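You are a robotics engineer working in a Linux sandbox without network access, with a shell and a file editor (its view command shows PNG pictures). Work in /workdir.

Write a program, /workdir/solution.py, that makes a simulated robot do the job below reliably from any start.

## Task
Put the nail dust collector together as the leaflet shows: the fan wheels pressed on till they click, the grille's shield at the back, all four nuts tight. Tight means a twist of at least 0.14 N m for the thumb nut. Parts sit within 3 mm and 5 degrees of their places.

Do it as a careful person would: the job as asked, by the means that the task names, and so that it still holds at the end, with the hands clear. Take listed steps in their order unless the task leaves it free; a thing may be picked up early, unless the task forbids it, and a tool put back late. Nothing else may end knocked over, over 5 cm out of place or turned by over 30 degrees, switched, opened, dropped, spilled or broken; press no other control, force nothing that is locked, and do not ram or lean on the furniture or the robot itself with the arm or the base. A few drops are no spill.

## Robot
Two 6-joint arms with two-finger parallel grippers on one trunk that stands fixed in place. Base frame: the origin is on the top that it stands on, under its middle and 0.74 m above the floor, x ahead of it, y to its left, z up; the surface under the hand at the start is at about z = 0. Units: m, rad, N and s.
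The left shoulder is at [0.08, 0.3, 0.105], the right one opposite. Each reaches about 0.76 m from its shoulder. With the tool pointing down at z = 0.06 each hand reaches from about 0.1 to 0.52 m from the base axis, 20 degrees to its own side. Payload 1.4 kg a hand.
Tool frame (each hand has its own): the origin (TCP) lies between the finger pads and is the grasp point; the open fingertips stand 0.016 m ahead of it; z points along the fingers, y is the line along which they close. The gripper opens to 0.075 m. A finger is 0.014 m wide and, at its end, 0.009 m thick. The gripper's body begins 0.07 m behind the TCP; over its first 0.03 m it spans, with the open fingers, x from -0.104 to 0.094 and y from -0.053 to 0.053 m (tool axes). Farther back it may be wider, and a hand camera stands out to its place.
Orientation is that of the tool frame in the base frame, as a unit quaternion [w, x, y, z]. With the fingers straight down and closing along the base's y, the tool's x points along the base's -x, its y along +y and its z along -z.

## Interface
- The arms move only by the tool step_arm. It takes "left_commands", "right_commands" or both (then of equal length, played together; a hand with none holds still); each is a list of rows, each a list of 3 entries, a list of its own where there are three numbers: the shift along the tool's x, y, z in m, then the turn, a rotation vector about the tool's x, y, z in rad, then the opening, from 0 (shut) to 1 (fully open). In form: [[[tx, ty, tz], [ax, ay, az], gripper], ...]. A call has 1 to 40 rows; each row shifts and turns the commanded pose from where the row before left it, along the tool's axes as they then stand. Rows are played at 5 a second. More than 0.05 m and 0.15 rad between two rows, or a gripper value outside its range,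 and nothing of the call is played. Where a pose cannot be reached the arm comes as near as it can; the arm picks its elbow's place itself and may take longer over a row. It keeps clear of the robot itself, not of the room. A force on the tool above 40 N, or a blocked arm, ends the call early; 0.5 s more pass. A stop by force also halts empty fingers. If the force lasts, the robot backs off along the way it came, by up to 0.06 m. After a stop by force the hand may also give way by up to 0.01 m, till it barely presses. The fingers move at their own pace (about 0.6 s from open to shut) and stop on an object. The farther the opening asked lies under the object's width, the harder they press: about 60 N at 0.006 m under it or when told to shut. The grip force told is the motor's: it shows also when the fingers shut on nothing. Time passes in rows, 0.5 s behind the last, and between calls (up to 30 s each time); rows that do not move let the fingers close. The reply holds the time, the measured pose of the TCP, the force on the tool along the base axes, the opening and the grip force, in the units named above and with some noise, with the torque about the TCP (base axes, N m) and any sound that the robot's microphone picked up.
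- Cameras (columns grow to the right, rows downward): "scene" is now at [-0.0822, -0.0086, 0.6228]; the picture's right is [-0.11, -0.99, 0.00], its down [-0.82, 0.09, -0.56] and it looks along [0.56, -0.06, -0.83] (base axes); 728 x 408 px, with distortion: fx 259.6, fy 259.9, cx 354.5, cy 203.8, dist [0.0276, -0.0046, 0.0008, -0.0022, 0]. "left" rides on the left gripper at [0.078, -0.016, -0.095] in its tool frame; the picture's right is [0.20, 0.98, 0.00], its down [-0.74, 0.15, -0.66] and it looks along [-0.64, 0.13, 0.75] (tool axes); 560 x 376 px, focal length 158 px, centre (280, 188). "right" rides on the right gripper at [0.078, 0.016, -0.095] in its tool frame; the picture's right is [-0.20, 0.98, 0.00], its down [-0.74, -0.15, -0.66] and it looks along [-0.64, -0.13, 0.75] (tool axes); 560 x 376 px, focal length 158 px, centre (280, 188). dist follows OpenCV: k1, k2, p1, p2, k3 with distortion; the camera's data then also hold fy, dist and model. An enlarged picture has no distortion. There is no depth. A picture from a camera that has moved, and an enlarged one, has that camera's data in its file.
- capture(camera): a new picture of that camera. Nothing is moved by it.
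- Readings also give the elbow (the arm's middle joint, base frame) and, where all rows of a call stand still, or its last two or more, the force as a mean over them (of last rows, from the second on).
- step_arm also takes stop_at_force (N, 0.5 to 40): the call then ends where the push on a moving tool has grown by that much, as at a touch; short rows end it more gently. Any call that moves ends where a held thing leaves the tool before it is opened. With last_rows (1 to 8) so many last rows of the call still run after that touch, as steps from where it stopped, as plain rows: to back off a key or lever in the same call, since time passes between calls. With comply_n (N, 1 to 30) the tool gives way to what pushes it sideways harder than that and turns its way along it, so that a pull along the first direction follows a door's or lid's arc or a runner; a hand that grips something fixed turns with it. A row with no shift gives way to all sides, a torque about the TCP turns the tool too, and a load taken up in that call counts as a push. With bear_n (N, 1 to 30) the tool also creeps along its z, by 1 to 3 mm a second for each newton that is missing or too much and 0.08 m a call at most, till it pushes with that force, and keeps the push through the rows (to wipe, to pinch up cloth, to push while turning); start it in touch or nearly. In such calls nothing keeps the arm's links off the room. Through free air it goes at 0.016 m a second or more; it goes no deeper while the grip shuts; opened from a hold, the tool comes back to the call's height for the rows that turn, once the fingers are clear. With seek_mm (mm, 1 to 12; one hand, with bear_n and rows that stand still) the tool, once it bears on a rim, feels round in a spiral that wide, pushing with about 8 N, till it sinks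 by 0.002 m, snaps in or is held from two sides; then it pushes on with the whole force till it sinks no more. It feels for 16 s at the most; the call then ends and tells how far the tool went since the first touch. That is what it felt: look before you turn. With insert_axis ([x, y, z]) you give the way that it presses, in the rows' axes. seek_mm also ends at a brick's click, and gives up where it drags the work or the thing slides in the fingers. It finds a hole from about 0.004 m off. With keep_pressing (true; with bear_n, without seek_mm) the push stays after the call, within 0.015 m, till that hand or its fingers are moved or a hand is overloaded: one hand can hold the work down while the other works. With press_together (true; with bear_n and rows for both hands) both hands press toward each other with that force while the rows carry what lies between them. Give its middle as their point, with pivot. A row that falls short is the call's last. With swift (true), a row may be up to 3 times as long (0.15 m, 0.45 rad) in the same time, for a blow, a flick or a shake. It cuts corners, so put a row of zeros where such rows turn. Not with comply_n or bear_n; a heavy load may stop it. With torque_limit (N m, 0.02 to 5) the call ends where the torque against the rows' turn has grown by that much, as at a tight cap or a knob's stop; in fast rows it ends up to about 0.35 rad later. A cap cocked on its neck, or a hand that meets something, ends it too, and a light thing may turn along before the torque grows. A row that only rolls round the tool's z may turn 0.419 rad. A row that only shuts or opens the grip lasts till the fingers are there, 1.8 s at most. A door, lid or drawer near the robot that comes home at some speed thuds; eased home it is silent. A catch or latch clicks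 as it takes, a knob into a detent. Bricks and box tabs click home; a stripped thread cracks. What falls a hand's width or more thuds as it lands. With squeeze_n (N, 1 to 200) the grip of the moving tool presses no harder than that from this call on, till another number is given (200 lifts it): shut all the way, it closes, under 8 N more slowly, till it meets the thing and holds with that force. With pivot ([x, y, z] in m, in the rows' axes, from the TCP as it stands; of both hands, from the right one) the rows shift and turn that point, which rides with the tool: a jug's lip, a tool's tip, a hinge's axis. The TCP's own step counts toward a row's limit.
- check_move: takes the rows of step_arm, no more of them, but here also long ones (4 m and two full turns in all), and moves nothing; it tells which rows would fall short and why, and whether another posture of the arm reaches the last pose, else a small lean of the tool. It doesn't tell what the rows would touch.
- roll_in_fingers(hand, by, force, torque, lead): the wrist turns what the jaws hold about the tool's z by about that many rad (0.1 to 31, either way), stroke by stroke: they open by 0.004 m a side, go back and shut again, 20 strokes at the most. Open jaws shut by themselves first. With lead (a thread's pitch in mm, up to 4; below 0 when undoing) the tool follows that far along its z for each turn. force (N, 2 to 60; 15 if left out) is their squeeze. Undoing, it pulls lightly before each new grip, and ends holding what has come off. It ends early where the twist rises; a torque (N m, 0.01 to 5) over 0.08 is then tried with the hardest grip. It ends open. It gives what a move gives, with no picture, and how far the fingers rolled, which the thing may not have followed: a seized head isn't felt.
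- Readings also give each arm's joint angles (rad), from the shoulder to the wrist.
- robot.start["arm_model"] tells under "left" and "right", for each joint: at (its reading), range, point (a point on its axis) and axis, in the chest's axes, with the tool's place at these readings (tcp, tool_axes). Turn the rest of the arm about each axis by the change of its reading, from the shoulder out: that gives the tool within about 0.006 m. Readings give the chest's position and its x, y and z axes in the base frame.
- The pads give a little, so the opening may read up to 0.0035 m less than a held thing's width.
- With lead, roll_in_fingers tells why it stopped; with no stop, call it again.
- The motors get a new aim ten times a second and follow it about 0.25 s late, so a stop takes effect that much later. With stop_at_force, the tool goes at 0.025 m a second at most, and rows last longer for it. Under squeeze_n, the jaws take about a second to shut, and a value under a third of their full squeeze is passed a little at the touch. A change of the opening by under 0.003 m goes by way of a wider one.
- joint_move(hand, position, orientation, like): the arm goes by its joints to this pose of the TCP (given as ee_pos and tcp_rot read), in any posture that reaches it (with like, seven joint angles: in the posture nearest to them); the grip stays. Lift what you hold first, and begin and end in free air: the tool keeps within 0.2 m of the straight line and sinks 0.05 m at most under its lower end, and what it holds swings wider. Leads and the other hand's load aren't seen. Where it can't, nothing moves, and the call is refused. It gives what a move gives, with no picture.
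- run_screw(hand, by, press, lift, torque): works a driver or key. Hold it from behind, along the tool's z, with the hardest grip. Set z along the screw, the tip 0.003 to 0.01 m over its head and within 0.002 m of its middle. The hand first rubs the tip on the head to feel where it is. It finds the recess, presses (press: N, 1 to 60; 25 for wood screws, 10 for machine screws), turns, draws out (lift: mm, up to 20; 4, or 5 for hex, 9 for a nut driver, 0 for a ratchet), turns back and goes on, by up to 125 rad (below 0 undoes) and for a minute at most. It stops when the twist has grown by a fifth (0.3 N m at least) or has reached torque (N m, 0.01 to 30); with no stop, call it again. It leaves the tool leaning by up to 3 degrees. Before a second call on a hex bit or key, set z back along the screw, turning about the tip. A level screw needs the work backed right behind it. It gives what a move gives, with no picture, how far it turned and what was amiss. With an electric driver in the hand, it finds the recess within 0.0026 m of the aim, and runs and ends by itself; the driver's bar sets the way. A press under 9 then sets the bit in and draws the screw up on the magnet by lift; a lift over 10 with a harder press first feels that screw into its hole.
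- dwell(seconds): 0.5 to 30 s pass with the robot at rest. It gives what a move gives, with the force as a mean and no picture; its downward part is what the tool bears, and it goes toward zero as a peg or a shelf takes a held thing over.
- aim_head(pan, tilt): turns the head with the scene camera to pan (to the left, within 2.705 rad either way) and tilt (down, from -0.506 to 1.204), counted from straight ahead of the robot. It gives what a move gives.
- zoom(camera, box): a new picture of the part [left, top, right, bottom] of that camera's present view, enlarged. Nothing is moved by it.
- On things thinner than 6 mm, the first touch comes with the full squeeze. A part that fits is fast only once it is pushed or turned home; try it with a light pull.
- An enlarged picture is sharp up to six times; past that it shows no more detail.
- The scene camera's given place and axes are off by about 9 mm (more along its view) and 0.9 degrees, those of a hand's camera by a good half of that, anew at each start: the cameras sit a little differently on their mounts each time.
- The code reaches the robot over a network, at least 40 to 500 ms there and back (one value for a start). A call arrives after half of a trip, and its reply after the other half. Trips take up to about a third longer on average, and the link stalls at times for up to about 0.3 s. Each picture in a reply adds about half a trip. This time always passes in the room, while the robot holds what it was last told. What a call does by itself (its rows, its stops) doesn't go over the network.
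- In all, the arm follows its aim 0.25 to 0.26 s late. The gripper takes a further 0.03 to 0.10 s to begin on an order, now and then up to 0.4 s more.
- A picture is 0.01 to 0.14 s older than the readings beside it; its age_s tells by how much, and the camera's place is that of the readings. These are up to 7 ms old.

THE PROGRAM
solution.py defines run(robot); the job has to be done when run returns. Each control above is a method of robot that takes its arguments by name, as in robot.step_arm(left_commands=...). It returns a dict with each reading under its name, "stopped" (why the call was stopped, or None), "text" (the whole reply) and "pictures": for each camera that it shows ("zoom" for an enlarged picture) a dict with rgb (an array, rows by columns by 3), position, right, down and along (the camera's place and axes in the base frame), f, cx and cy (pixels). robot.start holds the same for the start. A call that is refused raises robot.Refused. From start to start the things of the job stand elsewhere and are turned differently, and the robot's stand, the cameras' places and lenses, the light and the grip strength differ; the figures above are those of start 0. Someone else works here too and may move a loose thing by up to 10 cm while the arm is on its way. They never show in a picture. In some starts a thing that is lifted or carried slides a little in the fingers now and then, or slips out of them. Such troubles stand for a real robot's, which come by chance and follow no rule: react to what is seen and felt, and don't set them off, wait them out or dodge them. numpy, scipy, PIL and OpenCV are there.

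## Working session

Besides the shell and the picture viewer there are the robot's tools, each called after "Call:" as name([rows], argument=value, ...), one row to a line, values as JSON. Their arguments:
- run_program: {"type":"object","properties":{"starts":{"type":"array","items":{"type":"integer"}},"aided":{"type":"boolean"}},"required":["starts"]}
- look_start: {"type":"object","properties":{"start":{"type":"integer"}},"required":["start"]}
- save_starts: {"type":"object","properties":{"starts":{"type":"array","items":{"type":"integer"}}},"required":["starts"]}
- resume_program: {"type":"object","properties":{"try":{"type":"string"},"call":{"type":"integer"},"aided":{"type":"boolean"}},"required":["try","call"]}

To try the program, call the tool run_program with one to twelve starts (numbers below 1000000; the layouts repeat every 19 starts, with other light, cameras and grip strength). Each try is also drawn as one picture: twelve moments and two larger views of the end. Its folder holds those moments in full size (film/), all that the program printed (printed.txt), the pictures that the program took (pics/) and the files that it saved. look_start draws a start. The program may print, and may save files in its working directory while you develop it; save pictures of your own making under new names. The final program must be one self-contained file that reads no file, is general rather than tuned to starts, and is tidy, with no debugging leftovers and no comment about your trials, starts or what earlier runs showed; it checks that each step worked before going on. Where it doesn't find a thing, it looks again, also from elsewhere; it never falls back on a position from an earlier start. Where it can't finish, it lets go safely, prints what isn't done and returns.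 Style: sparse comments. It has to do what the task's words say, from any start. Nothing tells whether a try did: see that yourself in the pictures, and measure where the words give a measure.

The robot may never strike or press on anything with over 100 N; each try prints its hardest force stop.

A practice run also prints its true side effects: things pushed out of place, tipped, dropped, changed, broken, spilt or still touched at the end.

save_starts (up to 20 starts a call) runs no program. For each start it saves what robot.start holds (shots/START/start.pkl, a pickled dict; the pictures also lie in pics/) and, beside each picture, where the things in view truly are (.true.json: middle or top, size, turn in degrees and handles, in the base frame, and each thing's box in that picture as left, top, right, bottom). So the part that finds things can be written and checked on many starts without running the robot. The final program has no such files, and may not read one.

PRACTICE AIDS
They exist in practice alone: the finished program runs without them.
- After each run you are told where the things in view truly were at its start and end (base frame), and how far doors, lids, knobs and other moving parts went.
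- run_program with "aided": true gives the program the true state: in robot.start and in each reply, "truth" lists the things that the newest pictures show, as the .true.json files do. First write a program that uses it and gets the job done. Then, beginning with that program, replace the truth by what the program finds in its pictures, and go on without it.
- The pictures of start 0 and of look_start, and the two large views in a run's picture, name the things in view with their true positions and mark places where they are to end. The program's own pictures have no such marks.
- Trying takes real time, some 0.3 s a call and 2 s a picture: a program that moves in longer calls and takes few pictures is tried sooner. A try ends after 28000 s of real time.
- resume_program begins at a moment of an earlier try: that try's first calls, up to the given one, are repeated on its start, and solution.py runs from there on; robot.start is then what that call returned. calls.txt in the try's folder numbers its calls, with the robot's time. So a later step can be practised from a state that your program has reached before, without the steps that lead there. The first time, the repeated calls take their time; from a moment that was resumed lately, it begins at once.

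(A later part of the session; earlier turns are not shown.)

```bash
cd /workdir; ls; ls src dev | head -150; wc -l src/*; cat /tmp/bash_jobs.1000/d90c41aa4ccd/rc 2>/dev/null; ps aux | grep python | head
```

```text
__pycache__
dev
keep
pics
runs
shots
solution.py
src
start0
view
dev:
D15.pkl
ba.py
ba2.py
base.py
common.py
dry.py
dry.sh
e1.py
e10.py
e11.py
e12.py
e13.py
e14.py
e15.py
e16.py
e17.py
e18.py
e19.py
e2.py
e20.py
e3.py
e4.py
e5.py
e6.py
e7.py
e8.py
e9.py
ed.py
f.sh
hook.py
k0.py
kin.py
l.sh
lay.py
leaf.pkl
lib.py
log.py
mk.py
o.py
par.sh
q.py
shapes.py
st.py
sv.py
t.py
t10.py
t11.py
t12.py
t13.py
t14.py
t15.py
t16.py
t17.py
t18.py
t19.py
t2.py
t20.py
t21.py
t22.py
t23.py
t24.py
t25.py
t26.py
t27.py
t28.py
t29.py
t3.py
t30.py
t31.py
t32.py
t4.py
t5.py
t6.py
t7.py
t8.py
t9.py
tn.py
tr.py
u1.py
u2.py
u3.py
u4.py
u5.py
vis.py
vt.py
x1.py

src:
s1_geom.py
s2_shapes.py
s3_view.py
s4_arm.py
s5_world.py
s6_calib.py
s7_spot.py
s8_plan.py
s9_job.py
t1_fit.py
   209 src/s1_geom.py
   158 src/s2_shapes.py
   128 src/s3_view.py
   185 src/s4_arm.py
   112 src/s5_world.py
    99 src/s6_calib.py
   217 src/s7_spot.py
   230 src/s8_plan.py
   412 src/s9_job.py
   414 src/t1_fit.py
  2164 total
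agent     4131  0.0  0.0   4320  2672 ?        S    20:01   0:00 grep python
```

```bash
cd /workdir; cat src/s1_geom.py src/s2_shapes.py src/s3_view.py
```

```text
"""Assembles the nail dust collector with the right arm."""
import re
from functools import cached_property
from itertools import islice, product

import cv2
import numpy as np

MM = 1e-3
DEG = np.pi / 180
UP = np.array([0, 0, 1.])


# ---------------------------------------------------------------- geometry

def unit(v):
    v = np.asarray(v, float)
    return v / np.maximum(np.linalg.norm(v, axis=-1, keepdims=True), 1e-12)


def skew(v):
    return np.array([[0, -v[2], v[1]], [v[2], 0, -v[0]], [-v[1], v[0], 0]])


def rot(v):
    return cv2.Rodrigues(np.asarray(v, float))[0]


def rotvec(R):
    v = np.array([R[2, 1] - R[1, 2], R[0, 2] - R[2, 0], R[1, 0] - R[0, 1]]) / 2
    sine, cosine = np.linalg.norm(v), (np.trace(R) - 1) / 2
    return v * np.arctan2(sine, cosine) / max(sine, 1e-12) if cosine > -.9 else cv2.Rodrigues(R)[0].ravel()


def pose(p=(0, 0, 0), R=None):
    T = np.eye(4)
    T[:3, 3] = p
    if R is not None:
        T[:3, :3] = R
    return T


def flat(x, y, yaw=0., z=0.):
    return pose([x, y, z], rot([0, 0, yaw]))


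def inv(T):
    return pose(-T[:3, :3].T @ T[:3, 3], T[:3, :3].T)


def move(T, P):
    return np.asarray(P, float) @ T[:3, :3].T + T[:3, 3]


def twist(x):
    return pose(x[:3], rot(x[3:6]))


def untwist(T):
    return np.r_[T[:3, 3], rotvec(T[:3, :3])]


def adjoint(T):
    R = T[:3, :3]
    return np.block([[R, skew(T[:3, 3]) @ R], [np.zeros((3, 3)), R]])


def raised(T, height):
    return pose(height * UP) @ T


def yaw_of(T):
    return np.arctan2(T[1, 0] - T[0, 1], T[0, 0] + T[1, 1])


def lean_of(T):
    return np.arccos(np.clip(T[2, 2], -1, 1))


def levelled(T, z=0.):
    return flat(T[0, 3], T[1, 3], yaw_of(T), z)


def on_level(T, eye, level):
    """A small part seen at T, slid along the line of sight to the height of another pose and turned like it."""
    middle = .01 * UP
    a, b = move(inv(level), eye), move(inv(level) @ T, middle)
    return level @ pose(a + (b - a) * (a[2] - middle[2]) / (a[2] - b[2]) - middle)


def wrap(angle, period=2 * np.pi):
    return (angle + period / 2) % period - period / 2


def angle_between(A, B):
    return np.linalg.norm(rotvec(A[:3, :3].T @ B[:3, :3]))


def apart(A, B):
    return np.linalg.norm(A[:2, 3] - B[:2, 3])


# ---------------------------------------------------------------- kinematics of the right arm

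FOOT = np.array([.06, -.3])
JOINT_POINTS = np.array([[.06, -.3, .064], [.08, -.3, .105], [.08, -.3, .369],
                         [.325, -.3, .429], [.3989, -.3, .429], [.4343, -.3, .429]])
JOINT_AXES = np.array([[0, 0, 1.], [0, 1, 0], [0, 1, 0], [0, 1, 0], [0, 0, -1], [1, 0, 0]])
Q_ZERO = np.array([0, 0, 1, 0, 1, 0]) * np.pi / 2
Q_LOW = np.array([-1.2, -1.45, .45, -1.46, .4, -1.96])
Q_HIGH = np.array([2.2, 1.95, 2.95, 1.46, 2.74, 1.96])
TOOL_ZERO = pose([.5653, -.3, .385], [[0, 0, 1], [0, 1, 0], [-1, 0, 0]])
BASE, SHOULDER = np.eye(6)[:2]
# The fingers as a stack of blocks: distance from the tip, extent backward and thickness, in mm.
FINGER = (0, 8, 9), (14.5, 32, 9.5), (32, 60, 17), (56, 92, 24)
# How far the arm stands from its nominal place; the calibration fills it in.
STAND = np.zeros(3)


def chain(q):
    """Tool pose, and a point on each joint's axis with its direction."""
    R, t = np.eye(3), STAND
    points, axes = [], []
    for p, a, angle in zip(JOINT_POINTS, JOINT_AXES, q - Q_ZERO):
        points.append(R @ p + t)
        axes.append(R @ a)
        R = R @ rot(a * angle)
        t = points[-1] - R @ p
    return pose(t, R) @ TOOL_ZERO, np.array(points), np.array(axes)


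def fk(q):
    return chain(q)[0]


def ik(T, slack=0.):
    wrist = move(T, [-.044, 0, -.1664]) - STAND
    q1 = np.arctan2(*(wrist[:2] - FOOT)[::-1])
    R = rot([0, 0, -q1]) @ T[:3, :3] @ TOOL_ZERO[:3, :3].T
    pitch = np.arctan2(-R[2, 0], R[0, 0])
    r = np.hypot(*(wrist[:2] - FOOT)) - .02 - .0739 * np.cos(pitch)
    z = wrist[2] - .105 + .0739 * np.sin(pitch)
    upper, fore = .264, np.hypot(.245, .06)
    cosine = (r * r + z * z - upper * upper - fore * fore) / (2 * upper * fore)
    if abs(cosine) > 1:
        return None
    bend = np.arccos(cosine)
    q2 = np.arctan2(r, z) - np.arctan2(fore * np.sin(bend), upper + fore * cosine)
    q3 = bend + np.arctan2(.06, .245)
    q = np.array([q1, q2, q3, pitch - q2 - q3 + np.pi / 2,
                  np.arccos(np.clip(R[1, 0], -1, 1)), np.arctan2(-R[1, 2], R[1, 1])])
    return q if np.all(q > Q_LOW - slack) and np.all(q < Q_HIGH + slack) else None


def sag(q):
    """How far the links bend beyond the motors under their own weight."""
    T, points, axes = chain(q)
    centres = np.array([points[1:3].mean(0), points[2:4].mean(0), points[4], move(T, [-.03, 0, -.09])])
    masses = np.array([1.2, 1, .4, .9]) * (np.arange(6)[:, None] < [2, 3, 4, 6])
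    levers = masses @ centres - masses.sum(1, keepdims=True) * points
    return np.cross(levers, axes)[:, 2] * 9.8 * np.array([0, .07, .08, .2, .3, 0]) * DEG


def shifted(q, step):
    """The posture that moves the tool by a small step, giving up some of its direction at a joint's limit."""
    goal = pose(step) @ fk(q)
    exact = ik(goal)
    if exact is not None:
        return exact
    for _ in range(3):
        T, points, axes = chain(q)
        J = np.c_[np.cross(axes, T[:3, 3] - points), axes * .05].T
        miss = np.r_[goal[:3, 3] - T[:3, 3], rotvec(goal[:3, :3] @ T[:3, :3].T) * .05]
        for _ in range(2):
            new = q + J.T @ np.linalg.solve(J @ J.T + 1e-5 * np.eye(6), miss)
            J = J * ((new > Q_LOW) & (new < Q_HIGH))
        q = np.clip(new, Q_LOW, Q_HIGH)
    return q


def above(q, height):
    for _ in range(4):
        q = shifted(q, UP * height / 4)
    return q


def polar(reach, bearing):
    return FOOT + reach * np.array([np.cos(bearing), np.sin(bearing)])


def reach_of(T):
    return np.linalg.norm(T[:2, 3] - FOOT)


def bearing_of(T):
    return np.arctan2(*(T[:2, 3] - FOOT)[::-1])


def hand_points(gap):
    """Points on the surface of the fingers, the gripper's body and its camera, in the tool frame."""
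    points = []
    for s, back, thick in FINGER:
        for side, y in product((-1, 1), gap / MM / 2 + np.linspace(0, thick, 2 + (thick > 10))):
            points += [(x, side * y, 16 - s) for x in np.linspace(-back, 7 + s * .08, int(back / 7) + 2)]
            points += [(8 + s * .08, side * y, 8 - s * 1.1)]
    points += [(x, y, z) for x in (-104, -75, -45, -15, 16) for y in (-53, -26, 0, 26, 53) for z in (-70, -100)]
    points += [(x, y, z) for x in (45, 70, 96) for y in (-3, 37) for z in (-84, -120)]
    points += [(x - 44, y, z) for x, y in ((38, 0), (0, 38), (-38, 0), (0, -38)) for z in (-135, -175)]
    return np.array(points) * MM


# ---------------------------------------------------------------- shapes of the parts

class Shape:
    """Upright boxes (x, y, width, depth, top) and discs (x, y, diameter, top) in mm; later ones override earlier."""

    def __init__(self, *prisms, slatted=False):
        self.prisms, self.slatted = [np.array(p, float) * MM for p in prisms], slatted
        self.top = max(p[-1] for p in self.prisms)
        self.half = np.max([np.abs(p[:2]) + (p[2:4] if len(p) == 5 else p[2]) / 2 for p in self.prisms], 0)
        self.round = len(self.prisms[0]) == 4

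    def height(self, xy):
        h = np.zeros(xy.shape[:-1])
        for p in self.prisms:
            dx, dy = np.abs(xy[..., 0] - p[0]), np.abs(xy[..., 1] - p[1])
            h[np.hypot(dx, dy) < p[2] / 2 if len(p) == 4 else (dx < p[2] / 2) & (dy < p[3] / 2)] = p[-1]
        return h

    @cached_property
    def grid(self):
        gx, gy = (np.arange(-h - MM, h + MM, MM / 2) for h in self.half)
        return self.height(np.stack(np.meshgrid(gx, gy, indexing='ij'), -1))

    def lookup(self, xy):
        i = np.clip(np.rint((xy + self.half + MM) / (MM / 2)).astype(int), 0, np.array(self.grid.shape) - 1)
        return self.grid[i[..., 0], i[..., 1]]

    @cached_property
    def sole(self):
        gx, gy = (np.linspace(-h, h, int(h / .008) + 3) for h in self.half)
        xy = np.stack(np.meshgrid(gx, gy), -1).reshape(-1, 2)
        if self.round:
            xy = unit(xy) * np.abs(xy).max(1, keepdims=True)
        return np.c_[xy, np.zeros(len(xy))]

    @staticmethod
    def upright_edge(xy, low, high):
        z = np.linspace(low, high, max(0, int((high - low) / MM)) + 2)[2:-2]
        return np.c_[np.tile(xy, (len(z), 1)), z, np.tile([0, 0, 1, 1], (len(z), 1))]

    @cached_property
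    def edges(self):
        """Rows of point, direction and the height of the wall that stands on the edge (1 where none does)."""
        edges = []
        for p in self.prisms:
            if len(p) == 4:
                a = np.linspace(0, 2 * np.pi, max(24, int(2 * np.pi * p[2] / MM)), endpoint=False)
                out = np.c_[np.cos(a), np.sin(a)]
                xy = p[:2] + out * p[2] / 2
            else:
                xy, out = [], []
                for n in np.array([[1., 0], [0, 1], [-1, 0], [0, -1]]):
                    t = n[::-1] * [-1, 1]
                    s = np.linspace(-1, 1, int(abs(t @ p[2:4]) / MM) + 2)[1:-1, None]
                    xy.append(p[:2] + (n + s * t) * p[2:4] / 2)
                    out.append(np.tile(n, (len(s), 1)))
                    corner = p[:2] + (n + t) * p[2:4] / 2
                    h = np.sort(self.height(corner + np.array([[1, 1], [1, -1], [-1, 1], [-1, -1]]) * .2 * MM))
                    edges.append(self.upright_edge(corner, *(h[2:] if h[3] - h[2] > h[1] - h[0] else h[:2])))
                xy, out = np.vstack(xy), np.vstack(out)
            inner, outer = self.height(xy - out * .2 * MM), self.height(xy + out * .2 * MM)
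            wall = np.abs(inner - outer)
            ok = (wall > .1 * MM) & (inner == p[-1])
            along = np.c_[-out[:, 1], out[:, 0], 0 * wall]
            edges.append(np.c_[xy, np.maximum(inner, outer), along, np.ones(len(xy))][ok])
            edges.append(np.c_[xy, np.minimum(inner, outer), along, wall][ok])
        return np.vstack(edges)

    def outline(self, eye):
        edges = [self.edges]
        for p in self.prisms:
            d = eye[:2] - p[:2]
            if len(p) == 4 and np.hypot(*d) > p[2]:
                for a in np.arctan2(d[1], d[0]) + np.array([1, -1]) * np.arccos(p[2] / 2 / np.hypot(*d)):
                    n = np.array([np.cos(a), np.sin(a)])
                    heights = self.lookup(p[:2] + n * (p[2] / 2 + np.array([[.45], [-.45]]) * MM))
                    edges.append(self.upright_edge(p[:2] + n * p[2] / 2, *heights))
        return np.vstack(edges)

    def solid(self, X):
        return self.lookup(X[..., :2]) > np.maximum(X[..., 2], 0) + .4 * MM

    def hides(self, P, eye, skip=1.2 * MM):
        ray = unit(eye - P) + 1e-9
        a, b = (np.r_[-self.half, 0] - P) / ray, (np.r_[self.half, self.top] - P) / ray
        near, far = np.maximum(np.minimum(a, b).max(1), skip), np.maximum(a, b).min(1)
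        hit = np.flatnonzero(far > near)
        s = near[hit, None] + (far - near)[hit, None] * np.linspace(0, 1, 40) ** 1.5
        X = P[hit, None] + ray[hit, None] * s[..., None]
        hidden = np.zeros(len(P), bool)
        hidden[hit] = self.solid(X).any(1)
        return hidden


def silhouette(skin, eye):
    X = (skin - eye) @ np.linalg.svd([skin.mean(0) - eye])[2].T
    ring = skin[cv2.convexHull((X[:, 1:] / X[:, :1]).astype(np.float32), returnPoints=False).ravel()]
    steps = np.roll(ring, -1, 0) - ring
    counts = (np.linalg.norm(steps, axis=1) / MM * 2).astype(int) + 1
    P = np.vstack([a + np.outer(np.arange(n) / n, step) for a, step, n in zip(ring, steps, counts)])
    return np.c_[P, np.repeat(unit(steps), counts, 0), np.ones(len(P))]


class Knob(Shape):
    """Too dark to show more than its outline, which begins at the height of its underside."""

    def __init__(self, underside, *discs):
        super().__init__(*discs)
        a = np.linspace(0, 2 * np.pi, 96, endpoint=False)
        rings = [(self.prisms[0][2], underside * MM)] + [p[2:] for p in self.prisms]
        self.skin = np.vstack([np.c_[np.cos(a) * d / 2, np.sin(a) * d / 2, 0 * a + z] for d, z in rings])

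    def outline(self, eye):
        return silhouette(self.skin, eye)


class Cushion(Shape):
    """A rounded block on a plate."""

    def __init__(self, plate, radii, top, powers):
        super().__init__((0, 0, 2 * radii[0], 2 * radii[1], top - 5), (0, 0, 1.8 * radii[0], 1.6 * radii[1], top))
        self.plate, self.radii, self.powers = Shape((0, 0, *plate)), np.array(radii) * MM, powers
        self.middle = (top - radii[2]) * MM * UP
        a, b = np.meshgrid(np.linspace(0, 2 * np.pi, 73), np.linspace(-1.5, 1.5, 31))
        rays = np.dstack([np.cos(a) * np.cos(b), np.sin(a) * np.cos(b), np.sin(b)]).reshape(-1, 3) * self.radii
        self.skin = self.middle + rays / self.gauge(self.middle + rays)[:, None]

    def gauge(self, X, inset=0.):
        (x, y, z), (m, n) = np.moveaxis(np.abs(X - self.middle) / (self.radii - inset), -1, 0), self.powers
        return ((x ** m + y ** m) ** (n / m) + z ** n) ** (1 / n)

    def solid(self, X):
        return self.plate.solid(X) | (self.gauge(X, .25 * MM) < 1)

    def outline(self, eye):
        return np.vstack([self.plate.edges, silhouette(self.skin, eye)])


WELLS = [(-43.4, 29.5), (43.4, 29.5)]
STUDS = [(x, 29.5 + y) for x in (-98, 98) for y in (-36, 36)]
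PINS = [*[(x, y, 4.6, 78.5) for x, y in STUDS], (-60, -57, 8, 46.4), (60, -57, 8, 46.4)]
SHAPES = {
    'case': Shape((0, -53.1, 220, 58.6, 42), (0, 29.3, 220, 106.2, 64.8), (0, 29.5, 171.5, 85.7, 41.4),
                  *[(x, y, d, z) for x, y in WELLS for d, z in ((78, 5.5), (43.1, 16.4), (36.1, 7.7))], *PINS),
    'closed': Shape((0, -53.1, 220, 58.6, 42), (0, 29.4, 220.6, 106.8, 64.8), (0, 29.4, 220, 106, 67.8),
                    (0, 29.5, 172, 86, 67.5), (0, 78.3, 100, 3.2, 92.8), *PINS),
    'motor': Shape((0, 0, 31.8, 18.6), (0, 0, 26.7, 19.7), (0, 0, 10, 19.9), (0, 0, 4.8, 27.5)),
    'wheel': Shape((0, 0, 73, 6.4), (0, 0, 70.1, 6.2), (0, 0, 23.3, 16)),
    'guard': Shape((0, 0, 169.6, 83.7, 2.8), (0, 0, 5.2, 83.7, 22)),
    'filter': Shape((0, 0, 78.4, 83.2, 8.8), (0, 0, 74.3, 78.4, 8.6), (0, 0, 6.2, 40.3, 20.3)),
    'grille': Shape((0, 0, 220, 106, 3), (0, 0, 172, 86, 2.7), (0, 48.8, 100, 3.2, 28),
                    *[(x, y - 29.5, 6.4, 0) for x, y in STUDS] * 3, slatted=True),
    'nut': Knob(5.3, (0, 0, 21.5, 14.7), (0, 0, 20.2, 16.5)),
    'rest': Cushion((192, 41.7, 13), (98.2, 22.5, 13.2), 35.4, (6.2, 3.7)),
    'leaflet': Shape(*[(4, 4 * i, 436, 193 - 8 * i, 14.5 * i + 6) for i in range(19)]),
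}


# ---------------------------------------------------------------- pictures and edge fitting

class View:
    def __init__(self, picture):
        rgb = np.asarray(picture['rgb'])
        self.f, self.centre = picture['f'], np.array([picture['cx'], picture['cy']]) - .5
        if picture.get('dist') is not None:
            ideal = np.array([[self.f, 0, self.centre[0]], [0, self.f, self.centre[1]], [0, 0, 1]])
            real = ideal.copy()
            real[1, 1] = picture['fy']
            rgb = cv2.undistort(rgb, real, np.asarray(picture['dist'], float), None, ideal)
        self.rgb = rgb
        self.size = np.array(rgb.shape[1::-1])
        self.log = np.log(cv2.GaussianBlur(rgb.astype(np.float32), (0, 0), .7) + 40)
        U, _, V = np.linalg.svd(np.c_[picture['right'], picture['down'], picture['along']])
        self.T = pose(picture['position'], U @ V)
        self.mask = np.zeros(rgb.shape[:2], np.uint8)

    def project(self, X):
        return X[..., :2] / np.maximum(X[..., 2:], 1e-3) * self.f + self.centre

    def shows(self, u, border=3):
        i = np.rint(np.clip(u, 0, self.size - 1)).astype(int)
        return ((u > border) & (u < self.size - 1 - border)).all(-1) & (self.mask[i[..., 1], i[..., 0]] == 0)

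    def cover(self, X):
        hull = cv2.convexHull(np.clip(self.project(X), -2e4, 2e4).astype(np.int32))
        cv2.fillConvexPoly(self.mask, hull, 1)

    @staticmethod
    def sample(image, u):
        u = u.astype(np.float32)
        return cv2.remap(image, u[..., 0], u[..., 1], cv2.INTER_LINEAR, borderMode=cv2.BORDER_REPLICATE)

    def visible(self, shape, T, others=(), gap=3., most=900):
        """Edge points in sight of a shape at T (camera frame), with their pixels and normals."""
        eye = inv(T)[:3, 3]
        E = shape.outline(eye)
        X = move(T, E[:, :3])
        u = self.project(X)
        along = self.project(X + E[:, 3:6] @ T[:3, :3].T * MM) - u
        normal = unit(along)[:, ::-1] * [-1, 1]
        wall = self.project(X + np.outer(np.minimum(E[:, 6], .02), T[:3, 2])) - u
        ok = (X[:, 2] > .03) & self.shows(u) & ((E[:, 6] == 1) | (np.abs((wall * normal).sum(1)) > 4))
        walk = np.cumsum(np.minimum(np.linalg.norm(np.diff(u, axis=0, prepend=u[:1]), axis=1) / gap, 1))
        ok &= np.diff(np.floor(walk), prepend=0) > 0
        ok &= np.cumsum(ok) % (ok.sum() // most + 1) == 0
        ok[ok] = ~shape.hides(E[ok, :3], eye)
        for other, place in others:
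            ok[ok] = ~other.hides(move(inv(place), X[ok]), inv(place)[:3, 3])
        return E[ok, :3], u[ok], normal[ok]

    def edges(self, u, normal, reach):
        """Offsets and strengths of the three strongest edges along each normal."""
        s = np.arange(-reach - 1, reach + 1.01, .5)
        line = u[:, None] + normal[:, None] * s[:, None]
        along = (normal[:, ::-1] * [-1, 1])[:, None]
        profile = sum(self.sample(self.log, line + along * k) for k in (-1.2, 0, 1.2)) / 3
        slope = np.linalg.norm(profile[:, 2:] - profile[:, :-2], axis=2)
        a, b, c = slope[:, :-2], slope[:, 1:-1], slope[:, 2:]
        peak = np.where((b > a) & (b >= c) & (b > .012) & self.shows(line[:, 2:-2], 1), b, 0)
        offset = s[2:-2] + .25 * (a - c) / np.minimum(a - 2 * b + c, -1e-9)
        best = np.argsort(-peak, 1)[:, :3]
        return np.take_along_axis(offset, best, 1), np.take_along_axis(peak, best, 1)

    def fit(self, shape, T, spread, reaches=(8, 4, 2.5), others=()):
        """Refines T on the picture's edges; spread is its uncertainty in the shape's own axes.

        Returns the pose, the share of the edges that were found and the information gained.
        """
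        guess, prior = T, np.diag(np.asarray(spread, float) ** -2)
        for reach in reaches:
            P, u, normal = self.visible(shape, T, others)
            if len(P) < 12:
                return guess, 0., 0 * prior
            offset, strength = self.edges(u, normal, reach)
            merit = np.minimum(strength / .08, 1) * np.sqrt(strength / np.maximum(strength[:, :1], 1e-9))
            rows = np.arange(len(P))
            for scale in np.geomspace(reach / 1.5, max(reach / 4, .6), 5):
                X = move(T, P)
                miss = ((self.project(X) - u) * normal).sum(1)[:, None] - offset
                vote = merit / (1 + (miss / scale) ** 2) ** 2
                miss, vote = miss[rows, vote.argmax(1)], vote.max(1)
                push = np.c_[normal, -(normal * X[:, :2] / X[:, 2:]).sum(1)] * self.f / X[:, 2:] @ T[:3, :3]
                J = np.c_[push, np.cross(P, push)]
                weighted = J.T * vote / (2 * scale) ** 2
                information = weighted @ J
                T = T @ twist(-np.linalg.solve(information + prior, weighted @ miss + prior @ untwist(inv(guess) @ T)))
        aligned = np.divide(*self.slopes(self.project(move(T, P))[None], normal))[0] > .85
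        found = (np.abs(miss) < 1) & (vote > .05) & aligned
        weakest = np.linalg.eigvals(np.linalg.solve(normal.T @ normal + np.eye(2), normal[found].T @ normal[found]))
        return T, (found.mean() + weakest.real.min()) / 2, information

    @cached_property
    def tints(self):
        r, g, b = np.moveaxis(np.log(cv2.GaussianBlur(self.rgb.astype(np.float32), (0, 0), .6) + 6), 2, 0)
        return np.dstack([r - g, g - b, (r + g + b) / 3])

    @cached_property
    def gradient(self):
        smooth = cv2.GaussianBlur(self.log, (0, 0), 1.2)
        gx, gy = (cv2.Sobel(smooth, cv2.CV_32F, *k) / 8 for k in ((1, 0), (0, 1)))
        return np.dstack([(gx * gx).sum(2), 2 * (gx * gy).sum(2), (gy * gy).sum(2)])

    def slopes(self, u, normal):
        """The squared gradient at each pixel along the normal, and in all."""
        xx, xy, yy = np.moveaxis(self.sample(self.gradient, u), -1, 0)
        a, b = np.moveaxis(normal.astype(np.float32), -1, 0)
        return np.maximum(xx * a * a + xy * a * b + yy * b * b, 0), xx + yy + 1e-9

    def strength(self, u, normal):
        across, total = self.slopes(u, normal)
        return np.minimum(np.sqrt(across) / .03, 1) * (across / (total + 1e-4)) ** 2

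    def search(self, shape, T, span, others=(), count=3):
        """The best matches as (score, pose) when the outline is shifted by up to span pixels."""
        P, _, normal = self.visible(shape, T, others, gap=6, most=500)
        if len(P) < 8:
            return [(0., T)]
        X = move(T, P)
        u = self.project(X)
        pan, tilt = (self.project(X @ rot(a / self.f).T) - u for a in np.eye(3)[:2])
        s = np.arange(-span, span + .1, 1.5)
        score = np.array([self.strength(u + a * pan + s[:, None, None] * tilt, normal).mean(1) for a in s])
        peaks = sorted(np.argwhere(score == cv2.dilate(score, np.ones((3, 3)))), key=lambda p: -score[tuple(p)])
        return [(score[i, j], pose(R=rot(np.array([s[i], s[j], 0]) / self.f)) @ T) for i, j in peaks[:count]]
```

```bash
cd /workdir; kill 4079; cat src/s4_arm.py src/s5_world.py src/s6_calib.py
```

```text
# ---------------------------------------------------------------- the arm

OPEN = .075
CAMERA = pose([.07785, .01628, -.09543], rot(rotvec(np.array(
    [[-.20294, -.73871, -.64275], [.97919, -.1531, -.13321], [0, -.65641, .75441]]))))
RUN_UP = np.array([.015, -.04, -.035, .035, .03, .03])
STIFFNESS = np.array([80, 80, 80, 10, 10, 10])
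FRICTION = np.array([4, 10, 6, 7, 7, 8]) * 1e-3


class Trouble(Exception):
    pass


class Slipped(Trouble):
    pass


def lead(q, force):
    """How far the aim must lead the joints for the tool to exert a force."""
    T, points, axes = chain(q)
    return np.cross(axes, T[:3, 3] - points) @ force / STIFFNESS


class Arm:
    """Joint angles are true ones (reading plus calibrated error), apart from aim, which the motors are given."""

    def __init__(self, robot):
        self.robot = robot
        self.offset, self.mount = np.zeros(6), CAMERA
        self.lag = FRICTION * np.sign(RUN_UP)
        self.opening, self.heard = OPEN, ''
        self.read(robot.start)
        self.aim = self.reading.copy()

    def read(self, reply):
        self.reply = reply
        self.gap = reply['right_finger_gap']
        self.heard += ' '.join(re.findall(r'heard: (.*)', reply['text']))
        q = np.delete(reply['right_joint angles'], 2)
        T, points, axes = chain(q)
        # The position is given more finely than the angles.
        J = np.cross(axes, T[:3, 3] - points).T
        self.reading = q + J.T @ np.linalg.solve(J @ J.T + .06 * np.eye(3), reply['right_ee_pos'] + STAND - T[:3, 3])
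        return reply

    def error(self, q):
        return self.offset + sag(q)

    @property
    def q(self):
        return self.reading + self.error(self.reading)

    @property
    def tool(self):
        return fk(self.q)

    @property
    def target(self):
        return self.aim + self.error(self.aim)

    def rows(self, aims, opening):
        poses = [fk(q) for q in [self.aim, *aims]]
        steps = [untwist(inv(a) @ b) for a, b in zip(poses, poses[1:])]
        return [[s[:3].tolist(), s[3:].tolist(), float(np.clip(opening / OPEN, 0, 1))] for s in steps]

    def refusals(self, path, opening):
        """Asks the controller which postures of a path it would not reach."""
        rows = self.rows([q - self.error(q) for q in path], opening)
        short = re.search(r'fall short: row ([\d, ]+)', self.robot.check_move(right_commands=rows)['text'])
        return [int(n) - 1 for n in re.findall(r'\d+', short[1])] if short else []

    def allows_path(self, path):
        return not self.refusals(path[::-(len(path) // 39 + 1)][::-1], self.opening)

    def allows(self, q, opening):
        path = [*np.linspace(self.target, above(q, .12), 8)[1:], above(q, .04), q + RUN_UP, q - self.lag]
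        return max(self.refusals(path, opening), default=0) < len(path) - 3

    def play(self, aims, **options):
        """One row for each aim, or more where it is far; returns why the motion was stopped, if it was."""
        fine, most = [self.aim], np.array([.04, .138]) * (3 if 'swift' in options else 1)
        for aim in aims:
            step = np.linalg.norm(untwist(inv(fk(fine[-1])) @ fk(aim)).reshape(2, 3), axis=1)
            fine += list(np.linspace(fine[-1], aim, int((step / most).max()) + 2)[1:])
        for first in range(1, len(fine), 40):
            batch = fine[first:first + 40]
            self.read(self.robot.step_arm(right_commands=self.rows(batch, self.opening), **options))
            self.aim = batch[-1]
            if self.reply['stopped']:
                self.aim = self.reading.copy()
                return self.reply['stopped']

    def fell_short(self):
        """Where the controller cuts a move short, its commanded pose no longer matches the aim."""
        miss = np.linalg.norm(untwist(inv(fk(self.aim)) @ fk(self.reading)).reshape(2, 3), axis=1)
        short = np.abs(self.reading - self.aim).max() > .04 and np.any(miss > [.012, .04])
        if short:
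            note('fell short', (self.reading - self.aim) / DEG)
            self.resync()
        return short

    def resync(self):
        """Sets the commanded pose to the measured one."""
        self.aim, self.lag = self.reading.copy(), FRICTION * np.sign(RUN_UP)
        T = fk(self.aim)
        turn = rotvec(T[:3, :3])
        angle = np.linalg.norm(turn)
        try:
            self.read(self.robot.joint_move(
                hand='right', position=(T[:3, 3] - STAND).tolist(), like=np.insert(self.aim, 2, 0).tolist(),
                orientation=np.r_[np.cos(angle / 2), unit(turn) * np.sin(angle / 2)].tolist()))
        except self.robot.Refused:
            self.shift(-.02 * UP, stop_at_force=1)

    def follow(self, path, pace=.03, **options):
        """Goes through the postures with about pace metres a row."""
        knots = np.array([self.aim] + [q - self.error(q) for q in path])
        fine = np.vstack([knots[:1]] + [np.linspace(a, b, int(np.abs(b - a).max() / .1) + 2)[1:]
                                        for a, b in zip(knots, knots[1:])])
        poses = [fk(q) for q in fine]
        steps = np.array([untwist(inv(a) @ b) for a, b in zip(poses, poses[1:])])
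        cost = np.max([np.linalg.norm(steps[:, :3], axis=1) / pace,
                       np.linalg.norm(steps[:, 3:], axis=1) / min(.135, 8 * pace),
                       np.abs(np.diff(fine, axis=0)).max(1) / .2], 0)
        time = np.r_[0, np.cumsum(cost + 1e-6)]
        at = np.linspace(0, time[-1], int(time[-1]) + 2)[1:]
        return self.play(np.array([np.interp(at, time, column) for column in fine.T]).T, **options)

    def shift(self, step, pace=.01, **options):
        """Moves the aim along a straight line, or as nearly so as the joints allow."""
        count = int(np.linalg.norm(step) / .008) + 1
        path = [self.target]
        for _ in range(count):
            path.append(shifted(path[-1], np.asarray(step) / count))
        return self.follow(path[1:], pace, **options)

    def grip(self, opening, squeeze=200):
        self.opening = opening
        return self.play([self.aim], squeeze_n=squeeze)

    def settle(self, goal, points=((0, 0, 0),), tolerance=.7 * MM, tries=8):
        """Friction stops each joint short of its aim, so it always runs up from the same side and is corrected."""
        want = move(fk(goal), points)
        for attempt in range(tries):
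            aim = goal - self.error(goal) - self.lag
            if np.abs(aim + RUN_UP - self.aim).max() > .07:
                self.follow([goal + RUN_UP], .015)
            self.play([aim + RUN_UP * k for k in (.5, 1, 1, 2 / 3, 1 / 3, 0)])
            self.lag = np.clip(self.lag + (self.q - goal) * (.6 if attempt else .9), -.025, .025)
            miss = np.abs((move(self.tool, points) - want) * [1, 1, .5]).max()
            if miss < tolerance * (1 + attempt / 8):
                break
            if attempt == 2 and miss > .004:
                note('resync', round(miss / MM, 1))
                self.resync()
        return miss

    def look(self, points=None, margin=.015):
        """A hand camera picture, enlarged to take in the given points."""
        camera = self.tool @ self.mount
        box = None
        if points is not None:
            whole = View(self.robot.start['pictures']['right'])
            X = move(inv(camera), points)
            u = whole.project(X)
            rim = (margin * whole.f / np.maximum(X[:, 2:], .03))
            low, high = np.maximum((u - rim).min(0), 0), np.minimum((u + rim).max(0), whole.size)
            half = whole.size / 2 * np.clip(((high - low) / whole.size).max(), 1 / 4.5, 1)
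            middle = np.clip((low + high) / 2, half, whole.size - half)
            if half[0] < .42 * whole.size[0]:
                box = np.r_[middle - half, middle + half].tolist()
        if box:
            view = View(self.robot.zoom(camera='right', box=box)['pictures']['zoom'])
        else:
            view = View(self.robot.capture(camera='right')['pictures']['right'])
        view.T = camera
        for side in (-1, 1):
            finger = [(x, side * (self.gap / MM / 2 + y), z)
                      for z, xs, ys in ((18, (-9, 9), (0, 5)), (-20, (-45, 14), (0, 10)), (-66, (-70, 17), (0, 27)))
                      for x in xs for y in ys]
            view.cover(move(inv(self.mount), np.array(finger) * MM))
        return view


# ---------------------------------------------------------------- the things on the table

class Thing:
    def __init__(self, kind, T):
        self.kind, self.shape, self.T = kind, SHAPES[kind], T
        self.seat, self.fast, self.turned = None, False, 0.

    def corners(self, T=None):
        x, y = self.shape.half
        box = [(a, b, c) for a in (-x, x) for b in (-y, y) for c in (0, self.shape.top)]
        return move(self.T if T is None else T, box)


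class Relief:
    """Heights over the table, spread sideways by a margin."""
    CELL, LOW, SIZE = .002, np.array([-.3, -1.]), np.array([640, 760])

    def __init__(self, things, fixed=None, margin=0.):
        self.map = np.zeros(self.SIZE, np.float32) if fixed is None else fixed.copy()
        for thing in things:
            corners = thing.corners()
            (i, j), (k, m) = self.cell(corners.min(0)), self.cell(corners.max(0)) + 2
            xy = self.LOW + self.CELL * np.stack(np.mgrid[i:k, j:m], -1)
            h = thing.shape.height(move(inv(levelled(thing.T)), np.dstack([xy, 0 * xy[..., 0]]))[..., :2])
            patch = self.map[i:k, j:m]
            patch[:] = np.maximum(patch, np.where(h > 0, h + thing.T[2, 3], 0)[:patch.shape[0], :patch.shape[1]])
        size = 2 * int(round(margin / self.CELL)) + 1
        self.map = cv2.dilate(self.map, cv2.getStructuringElement(cv2.MORPH_ELLIPSE, (size, size)))

    @classmethod
    def cell(cls, P):
        return np.clip(np.rint((P[..., :2] - cls.LOW) / cls.CELL).astype(int), 0, cls.SIZE - 1)

    def at(self, P):
        i = self.cell(P)
        return self.map[i[..., 0], i[..., 1]]

    def clearance(self, P):
        return (P[..., 2] - self.at(P)).min(-1)


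def robot_relief(arm):
    """The arm's own foot, the idle hand and the camera's pole, the last also where the controller takes it to be."""
    q = np.array([1.4, -.1, 2.1, 1.1, 1.57, 0])
    error = (move(fk(q + arm.error(q)), -.085 * UP) - move(fk(q), -.085 * UP) + STAND)[:2]
    foot, heights = FOOT + STAND[:2], np.zeros(Relief.SIZE, np.float32)
    discs = [(foot + [0, y], .04, .012) for y in (-.065, -.03, .03, .065)]
    discs += [((0, 0), .04, .1), (error, .048, .115), (foot, .045, .12), ((0, 0), .025, .7), (error, .03, .7)]
    for xy, radius, height in discs:
        cv2.circle(heights, Relief.cell(np.array(xy))[::-1].tolist(), int(radius / Relief.CELL), height, -1)
    heights[:Relief.cell(np.array([.52, 0]))[0], Relief.cell(np.array([0, .23]))[1]:] = .7
    return heights


def arm_points(q, hand):
    """Points on the hand and the links, and the shoulder's place and axis."""
    T, joints, axes = chain(q)
    links = np.vstack([np.linspace(joints[1], joints[2], 7)[3:], np.linspace(joints[2], joints[3], 6), joints[4:]])
    behind = np.cross(UP, axes[1])
    around = [axes[1] * a + behind * b - .035 * UP for a, b in ((-.04, 0), (0, -.04), (.04, 0), (0, .04))]
    return np.vstack([move(T, hand), *[links + step for step in around]]), joints[1], axes[1]


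def fold(q, hand):
    """How near the hand comes to the upper arm."""
    T, joints, _ = chain(q)
    P, upper_arm = move(T, hand) - joints[1], joints[2] - joints[1]
    return np.linalg.norm(P - np.outer(np.clip(P @ upper_arm / (upper_arm @ upper_arm), 0, 1), upper_arm), axis=1).min()


def plan_travel(start, goal, hand, things, fixed, allows, room=.018):
    """A way between two postures: the shoulder rises over the parts, and it bends round what is tall."""
    low, tight, wide = Relief(things, None, .012), Relief([], fixed, .002), Relief([], fixed, .026)
    lifts, random = np.arange(0, 1.1, .025), np.random.default_rng(0)

    def risk(P):
        return 9 * (low.clearance(P) < room) + 9 * (tight.clearance(P) < 0) + .3 * (wide.clearance(P) < room)

    def straight(a, b):
        length = max(np.linalg.norm(fk(a)[:3, 3] - fk(b)[:3, 3]) / .015, np.abs(b - a).max() / .08)
        return np.linspace(a, b, int(length) + 2)

    def least_lift(q):
        P, pivot, axis = arm_points(q, hand)
        turns = np.array([rot(-axis * lift).T for lift in lifts])
        return lifts[np.argmin(lifts + risk((P - pivot) @ turns + pivot))]

    def lifted(line):
        # The shoulder's angle follows the hull of its limits, so the arm rises once and comes down once.
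        limit = line[:, 1] - [least_lift(q) for q in line]
        limit = np.minimum(limit, np.minimum(np.r_[limit[1:], limit[-1]], np.r_[limit[0], limit[:-1]]) + .01)
        hull = [0]
        while hull[-1] < len(line) - 1:
            i = hull[-1]
            hull.append(i + 1 + int(np.argmin((limit[i + 1:] - limit[i]) / np.arange(1, len(line) - i))))
        line[:, 1] = np.maximum(np.interp(np.arange(len(line)), hull, limit[hull]), Q_LOW[1])
        return line

    best = np.inf, np.inf, None
    for attempt in range(40):
        via = start + (goal - start) * random.uniform(-.1, 1.1, 6) + random.normal(size=6) * .007 * attempt
        via = np.clip(via, Q_LOW + .05, Q_HIGH - .05)
        line = lifted(np.vstack([straight(start, via), straight(via, goal)[1:]]) if attempt else straight(start, goal))
        danger = sum(risk(arm_points(q, hand)[0]) + 100 * max(.04 - fold(q, hand), 0) for q in line)
        if danger + .05 * len(line) < best[0] and danger < 40:
            danger += 12 * (not allows(line))
            best = min(best, (danger + .05 * len(line), danger, line), key=lambda o: o[0])
        if best[1] < .06 * attempt + .01:
            break
    return best[2] if best[1] < 40 else None


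# ---------------------------------------------------------------- calibration on the case

DOWN = np.diag([-1., 1, -1])
GOOD = .45


def locate(view, shape, T, spread, span, others=(), enough=.6, rounds=2):
    """Searches span pixels round T (camera frame); returns the best pose, its quality and its information."""
    spread, random = np.asarray(spread, float), np.random.default_rng(0)
    best = T, 0., np.zeros((6, 6))
    for count in (0, 8, 24, 24, 24)[:rounds + 1]:
        guesses = [(T, best[0])[i % 2] @ twist(random.normal(size=6) * spread * 1.2) for i in range(count)] or [T]
        starts = sorted((s for guess in guesses for s in view.search(shape, guess, span, others)), key=lambda s: -s[0])
        for _, start in starts[:2 + count // 8]:
            result = view.fit(shape, start, spread, (8, 5, 3, 2.5), others)
            if best[1] < result[1] < enough:
                result = max(result, view.fit(shape, result[0], spread, (10, 6, 4, 2.5), others), key=lambda r: r[1])
            best = max(best, result, key=lambda r: r[1])
            if best[1] > enough:
                break
        if best[1] > enough:
            break
    if shape.slatted and spread[0] > MM:
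        # One slat looks like the next, so every place along them is tried.
        starts = [best[0] @ flat(x, 0) for x in (inv(best[0]) @ T)[0, 3] + np.arange(-.028, .029, .004)]
        best = max([view.fit(shape, start, spread, (10, 6, 3, 2.5), others) for start in starts] + [best], key=lambda r: r[1])
    return best


class Calibration:
    """Joint offsets (6), camera mount (6) and height of the stand (1), from views of the case on the table.

    The readings are taken to give the true place of the fingertips in the first posture.
    """
    SPREAD = np.r_[np.array([.5, .7, 1.3, 3.2, 1.8, 3]) * DEG, np.array([4, 4, 6]) * MM, [.5 * DEG] * 3, 3 * MM]

    def __init__(self, arm):
        self.arm, self.home = arm, arm.reading
        self.x = np.zeros(13)
        self.stands, self.sights = [], []
        self.apply()

    def apply(self):
        arm = self.arm
        arm.offset, arm.mount = self.x[:6].copy(), CAMERA @ twist(self.x[6:12])
        STAND[:] = (fk(self.home) - fk(self.home + arm.error(self.home)))[:3, 3] + (self.x[12] - 2 * MM) * UP

    def new_stand(self, T):
        self.stands.append(T)
        self.solve()

    def slopes(self, q, stand):
        tool, points, axes = chain(q)
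        T = self.stands[stand]
        seen = inv(tool @ self.arm.mount) @ T
        joints = -adjoint(inv(T)) @ np.c_[np.cross(points, axes), axes].T
        home, points, axes = chain(self.home + self.arm.offset)
        J = np.zeros((6, 13 + 3 * len(self.stands)))
        J[:, :6], J[:, 6:12], J[2, 12] = joints, -adjoint(inv(seen)), -1
        J[:3, :6] += (np.cross(axes, home[:3, 3] - points) @ T[:3, :3]).T
        J[[0, 1, 5], 13 + 3 * stand + np.arange(3)] = 1
        return seen, J, joints @ joints.T * (.06 * DEG) ** 2 + np.diag(np.repeat([.4 * MM, .15 * DEG], 3) ** 2)

    def solve(self):
        prior = np.r_[self.SPREAD, [.012, .012, .04] * len(self.stands)] ** -2
        for _ in range(4):
            H, b = np.diag(prior), prior * np.r_[self.x, np.zeros(3 * len(self.stands))]
            for reading, stand, T, covariance in self.sights:
                seen, J, noise = self.slopes(reading + self.arm.error(reading), stand)
                miss, weight = untwist(inv(T) @ seen), np.linalg.inv(noise + covariance)
                weight /= 1 + miss @ weight @ miss / 40 * (len(self.sights) > 2)
                H, b = H + J.T @ weight @ J, b + J.T @ weight @ miss
            step = -np.linalg.solve(H, b)
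            self.x += step[:13]
            self.stands = [T @ flat(*d) for T, d in zip(self.stands, step[13:].reshape(-1, 3))]
            self.apply()
        self.covariance = np.linalg.inv(H)

    def expect(self, q):
        seen, J, noise = self.slopes(q, len(self.stands) - 1)
        return seen, np.sqrt(np.diag(J @ self.covariance @ J.T + noise))

    def gain(self, q):
        _, J, noise = self.slopes(q, len(self.stands) - 1)
        return np.linalg.slogdet(np.eye(6) + np.linalg.solve(noise, J @ self.covariance @ J.T))[1]

    def add(self, view, others):
        """Returns whether the case was found in the view."""
        seen, spread = self.expect(self.arm.q)
        span = np.clip(3 * spread[:2].max() * view.f / seen[2, 3], 5, 55)
        spread = spread * 1.2 + np.repeat([MM, .3 * DEG], 3)
        T, quality, information = locate(view, SHAPES['case'], seen, spread, span, others, rounds=4)
        note('sight', round(quality, 2), untwist(inv(seen) @ T) / MMDEG, pic=(view, SHAPES['case'], T))
        if quality > GOOD:
            self.sights.append((self.arm.reading, len(self.stands) - 1, T, np.linalg.inv(information + np.eye(6))))
            self.solve()
        return quality > GOODbash: kill: (4079) - No such process
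```

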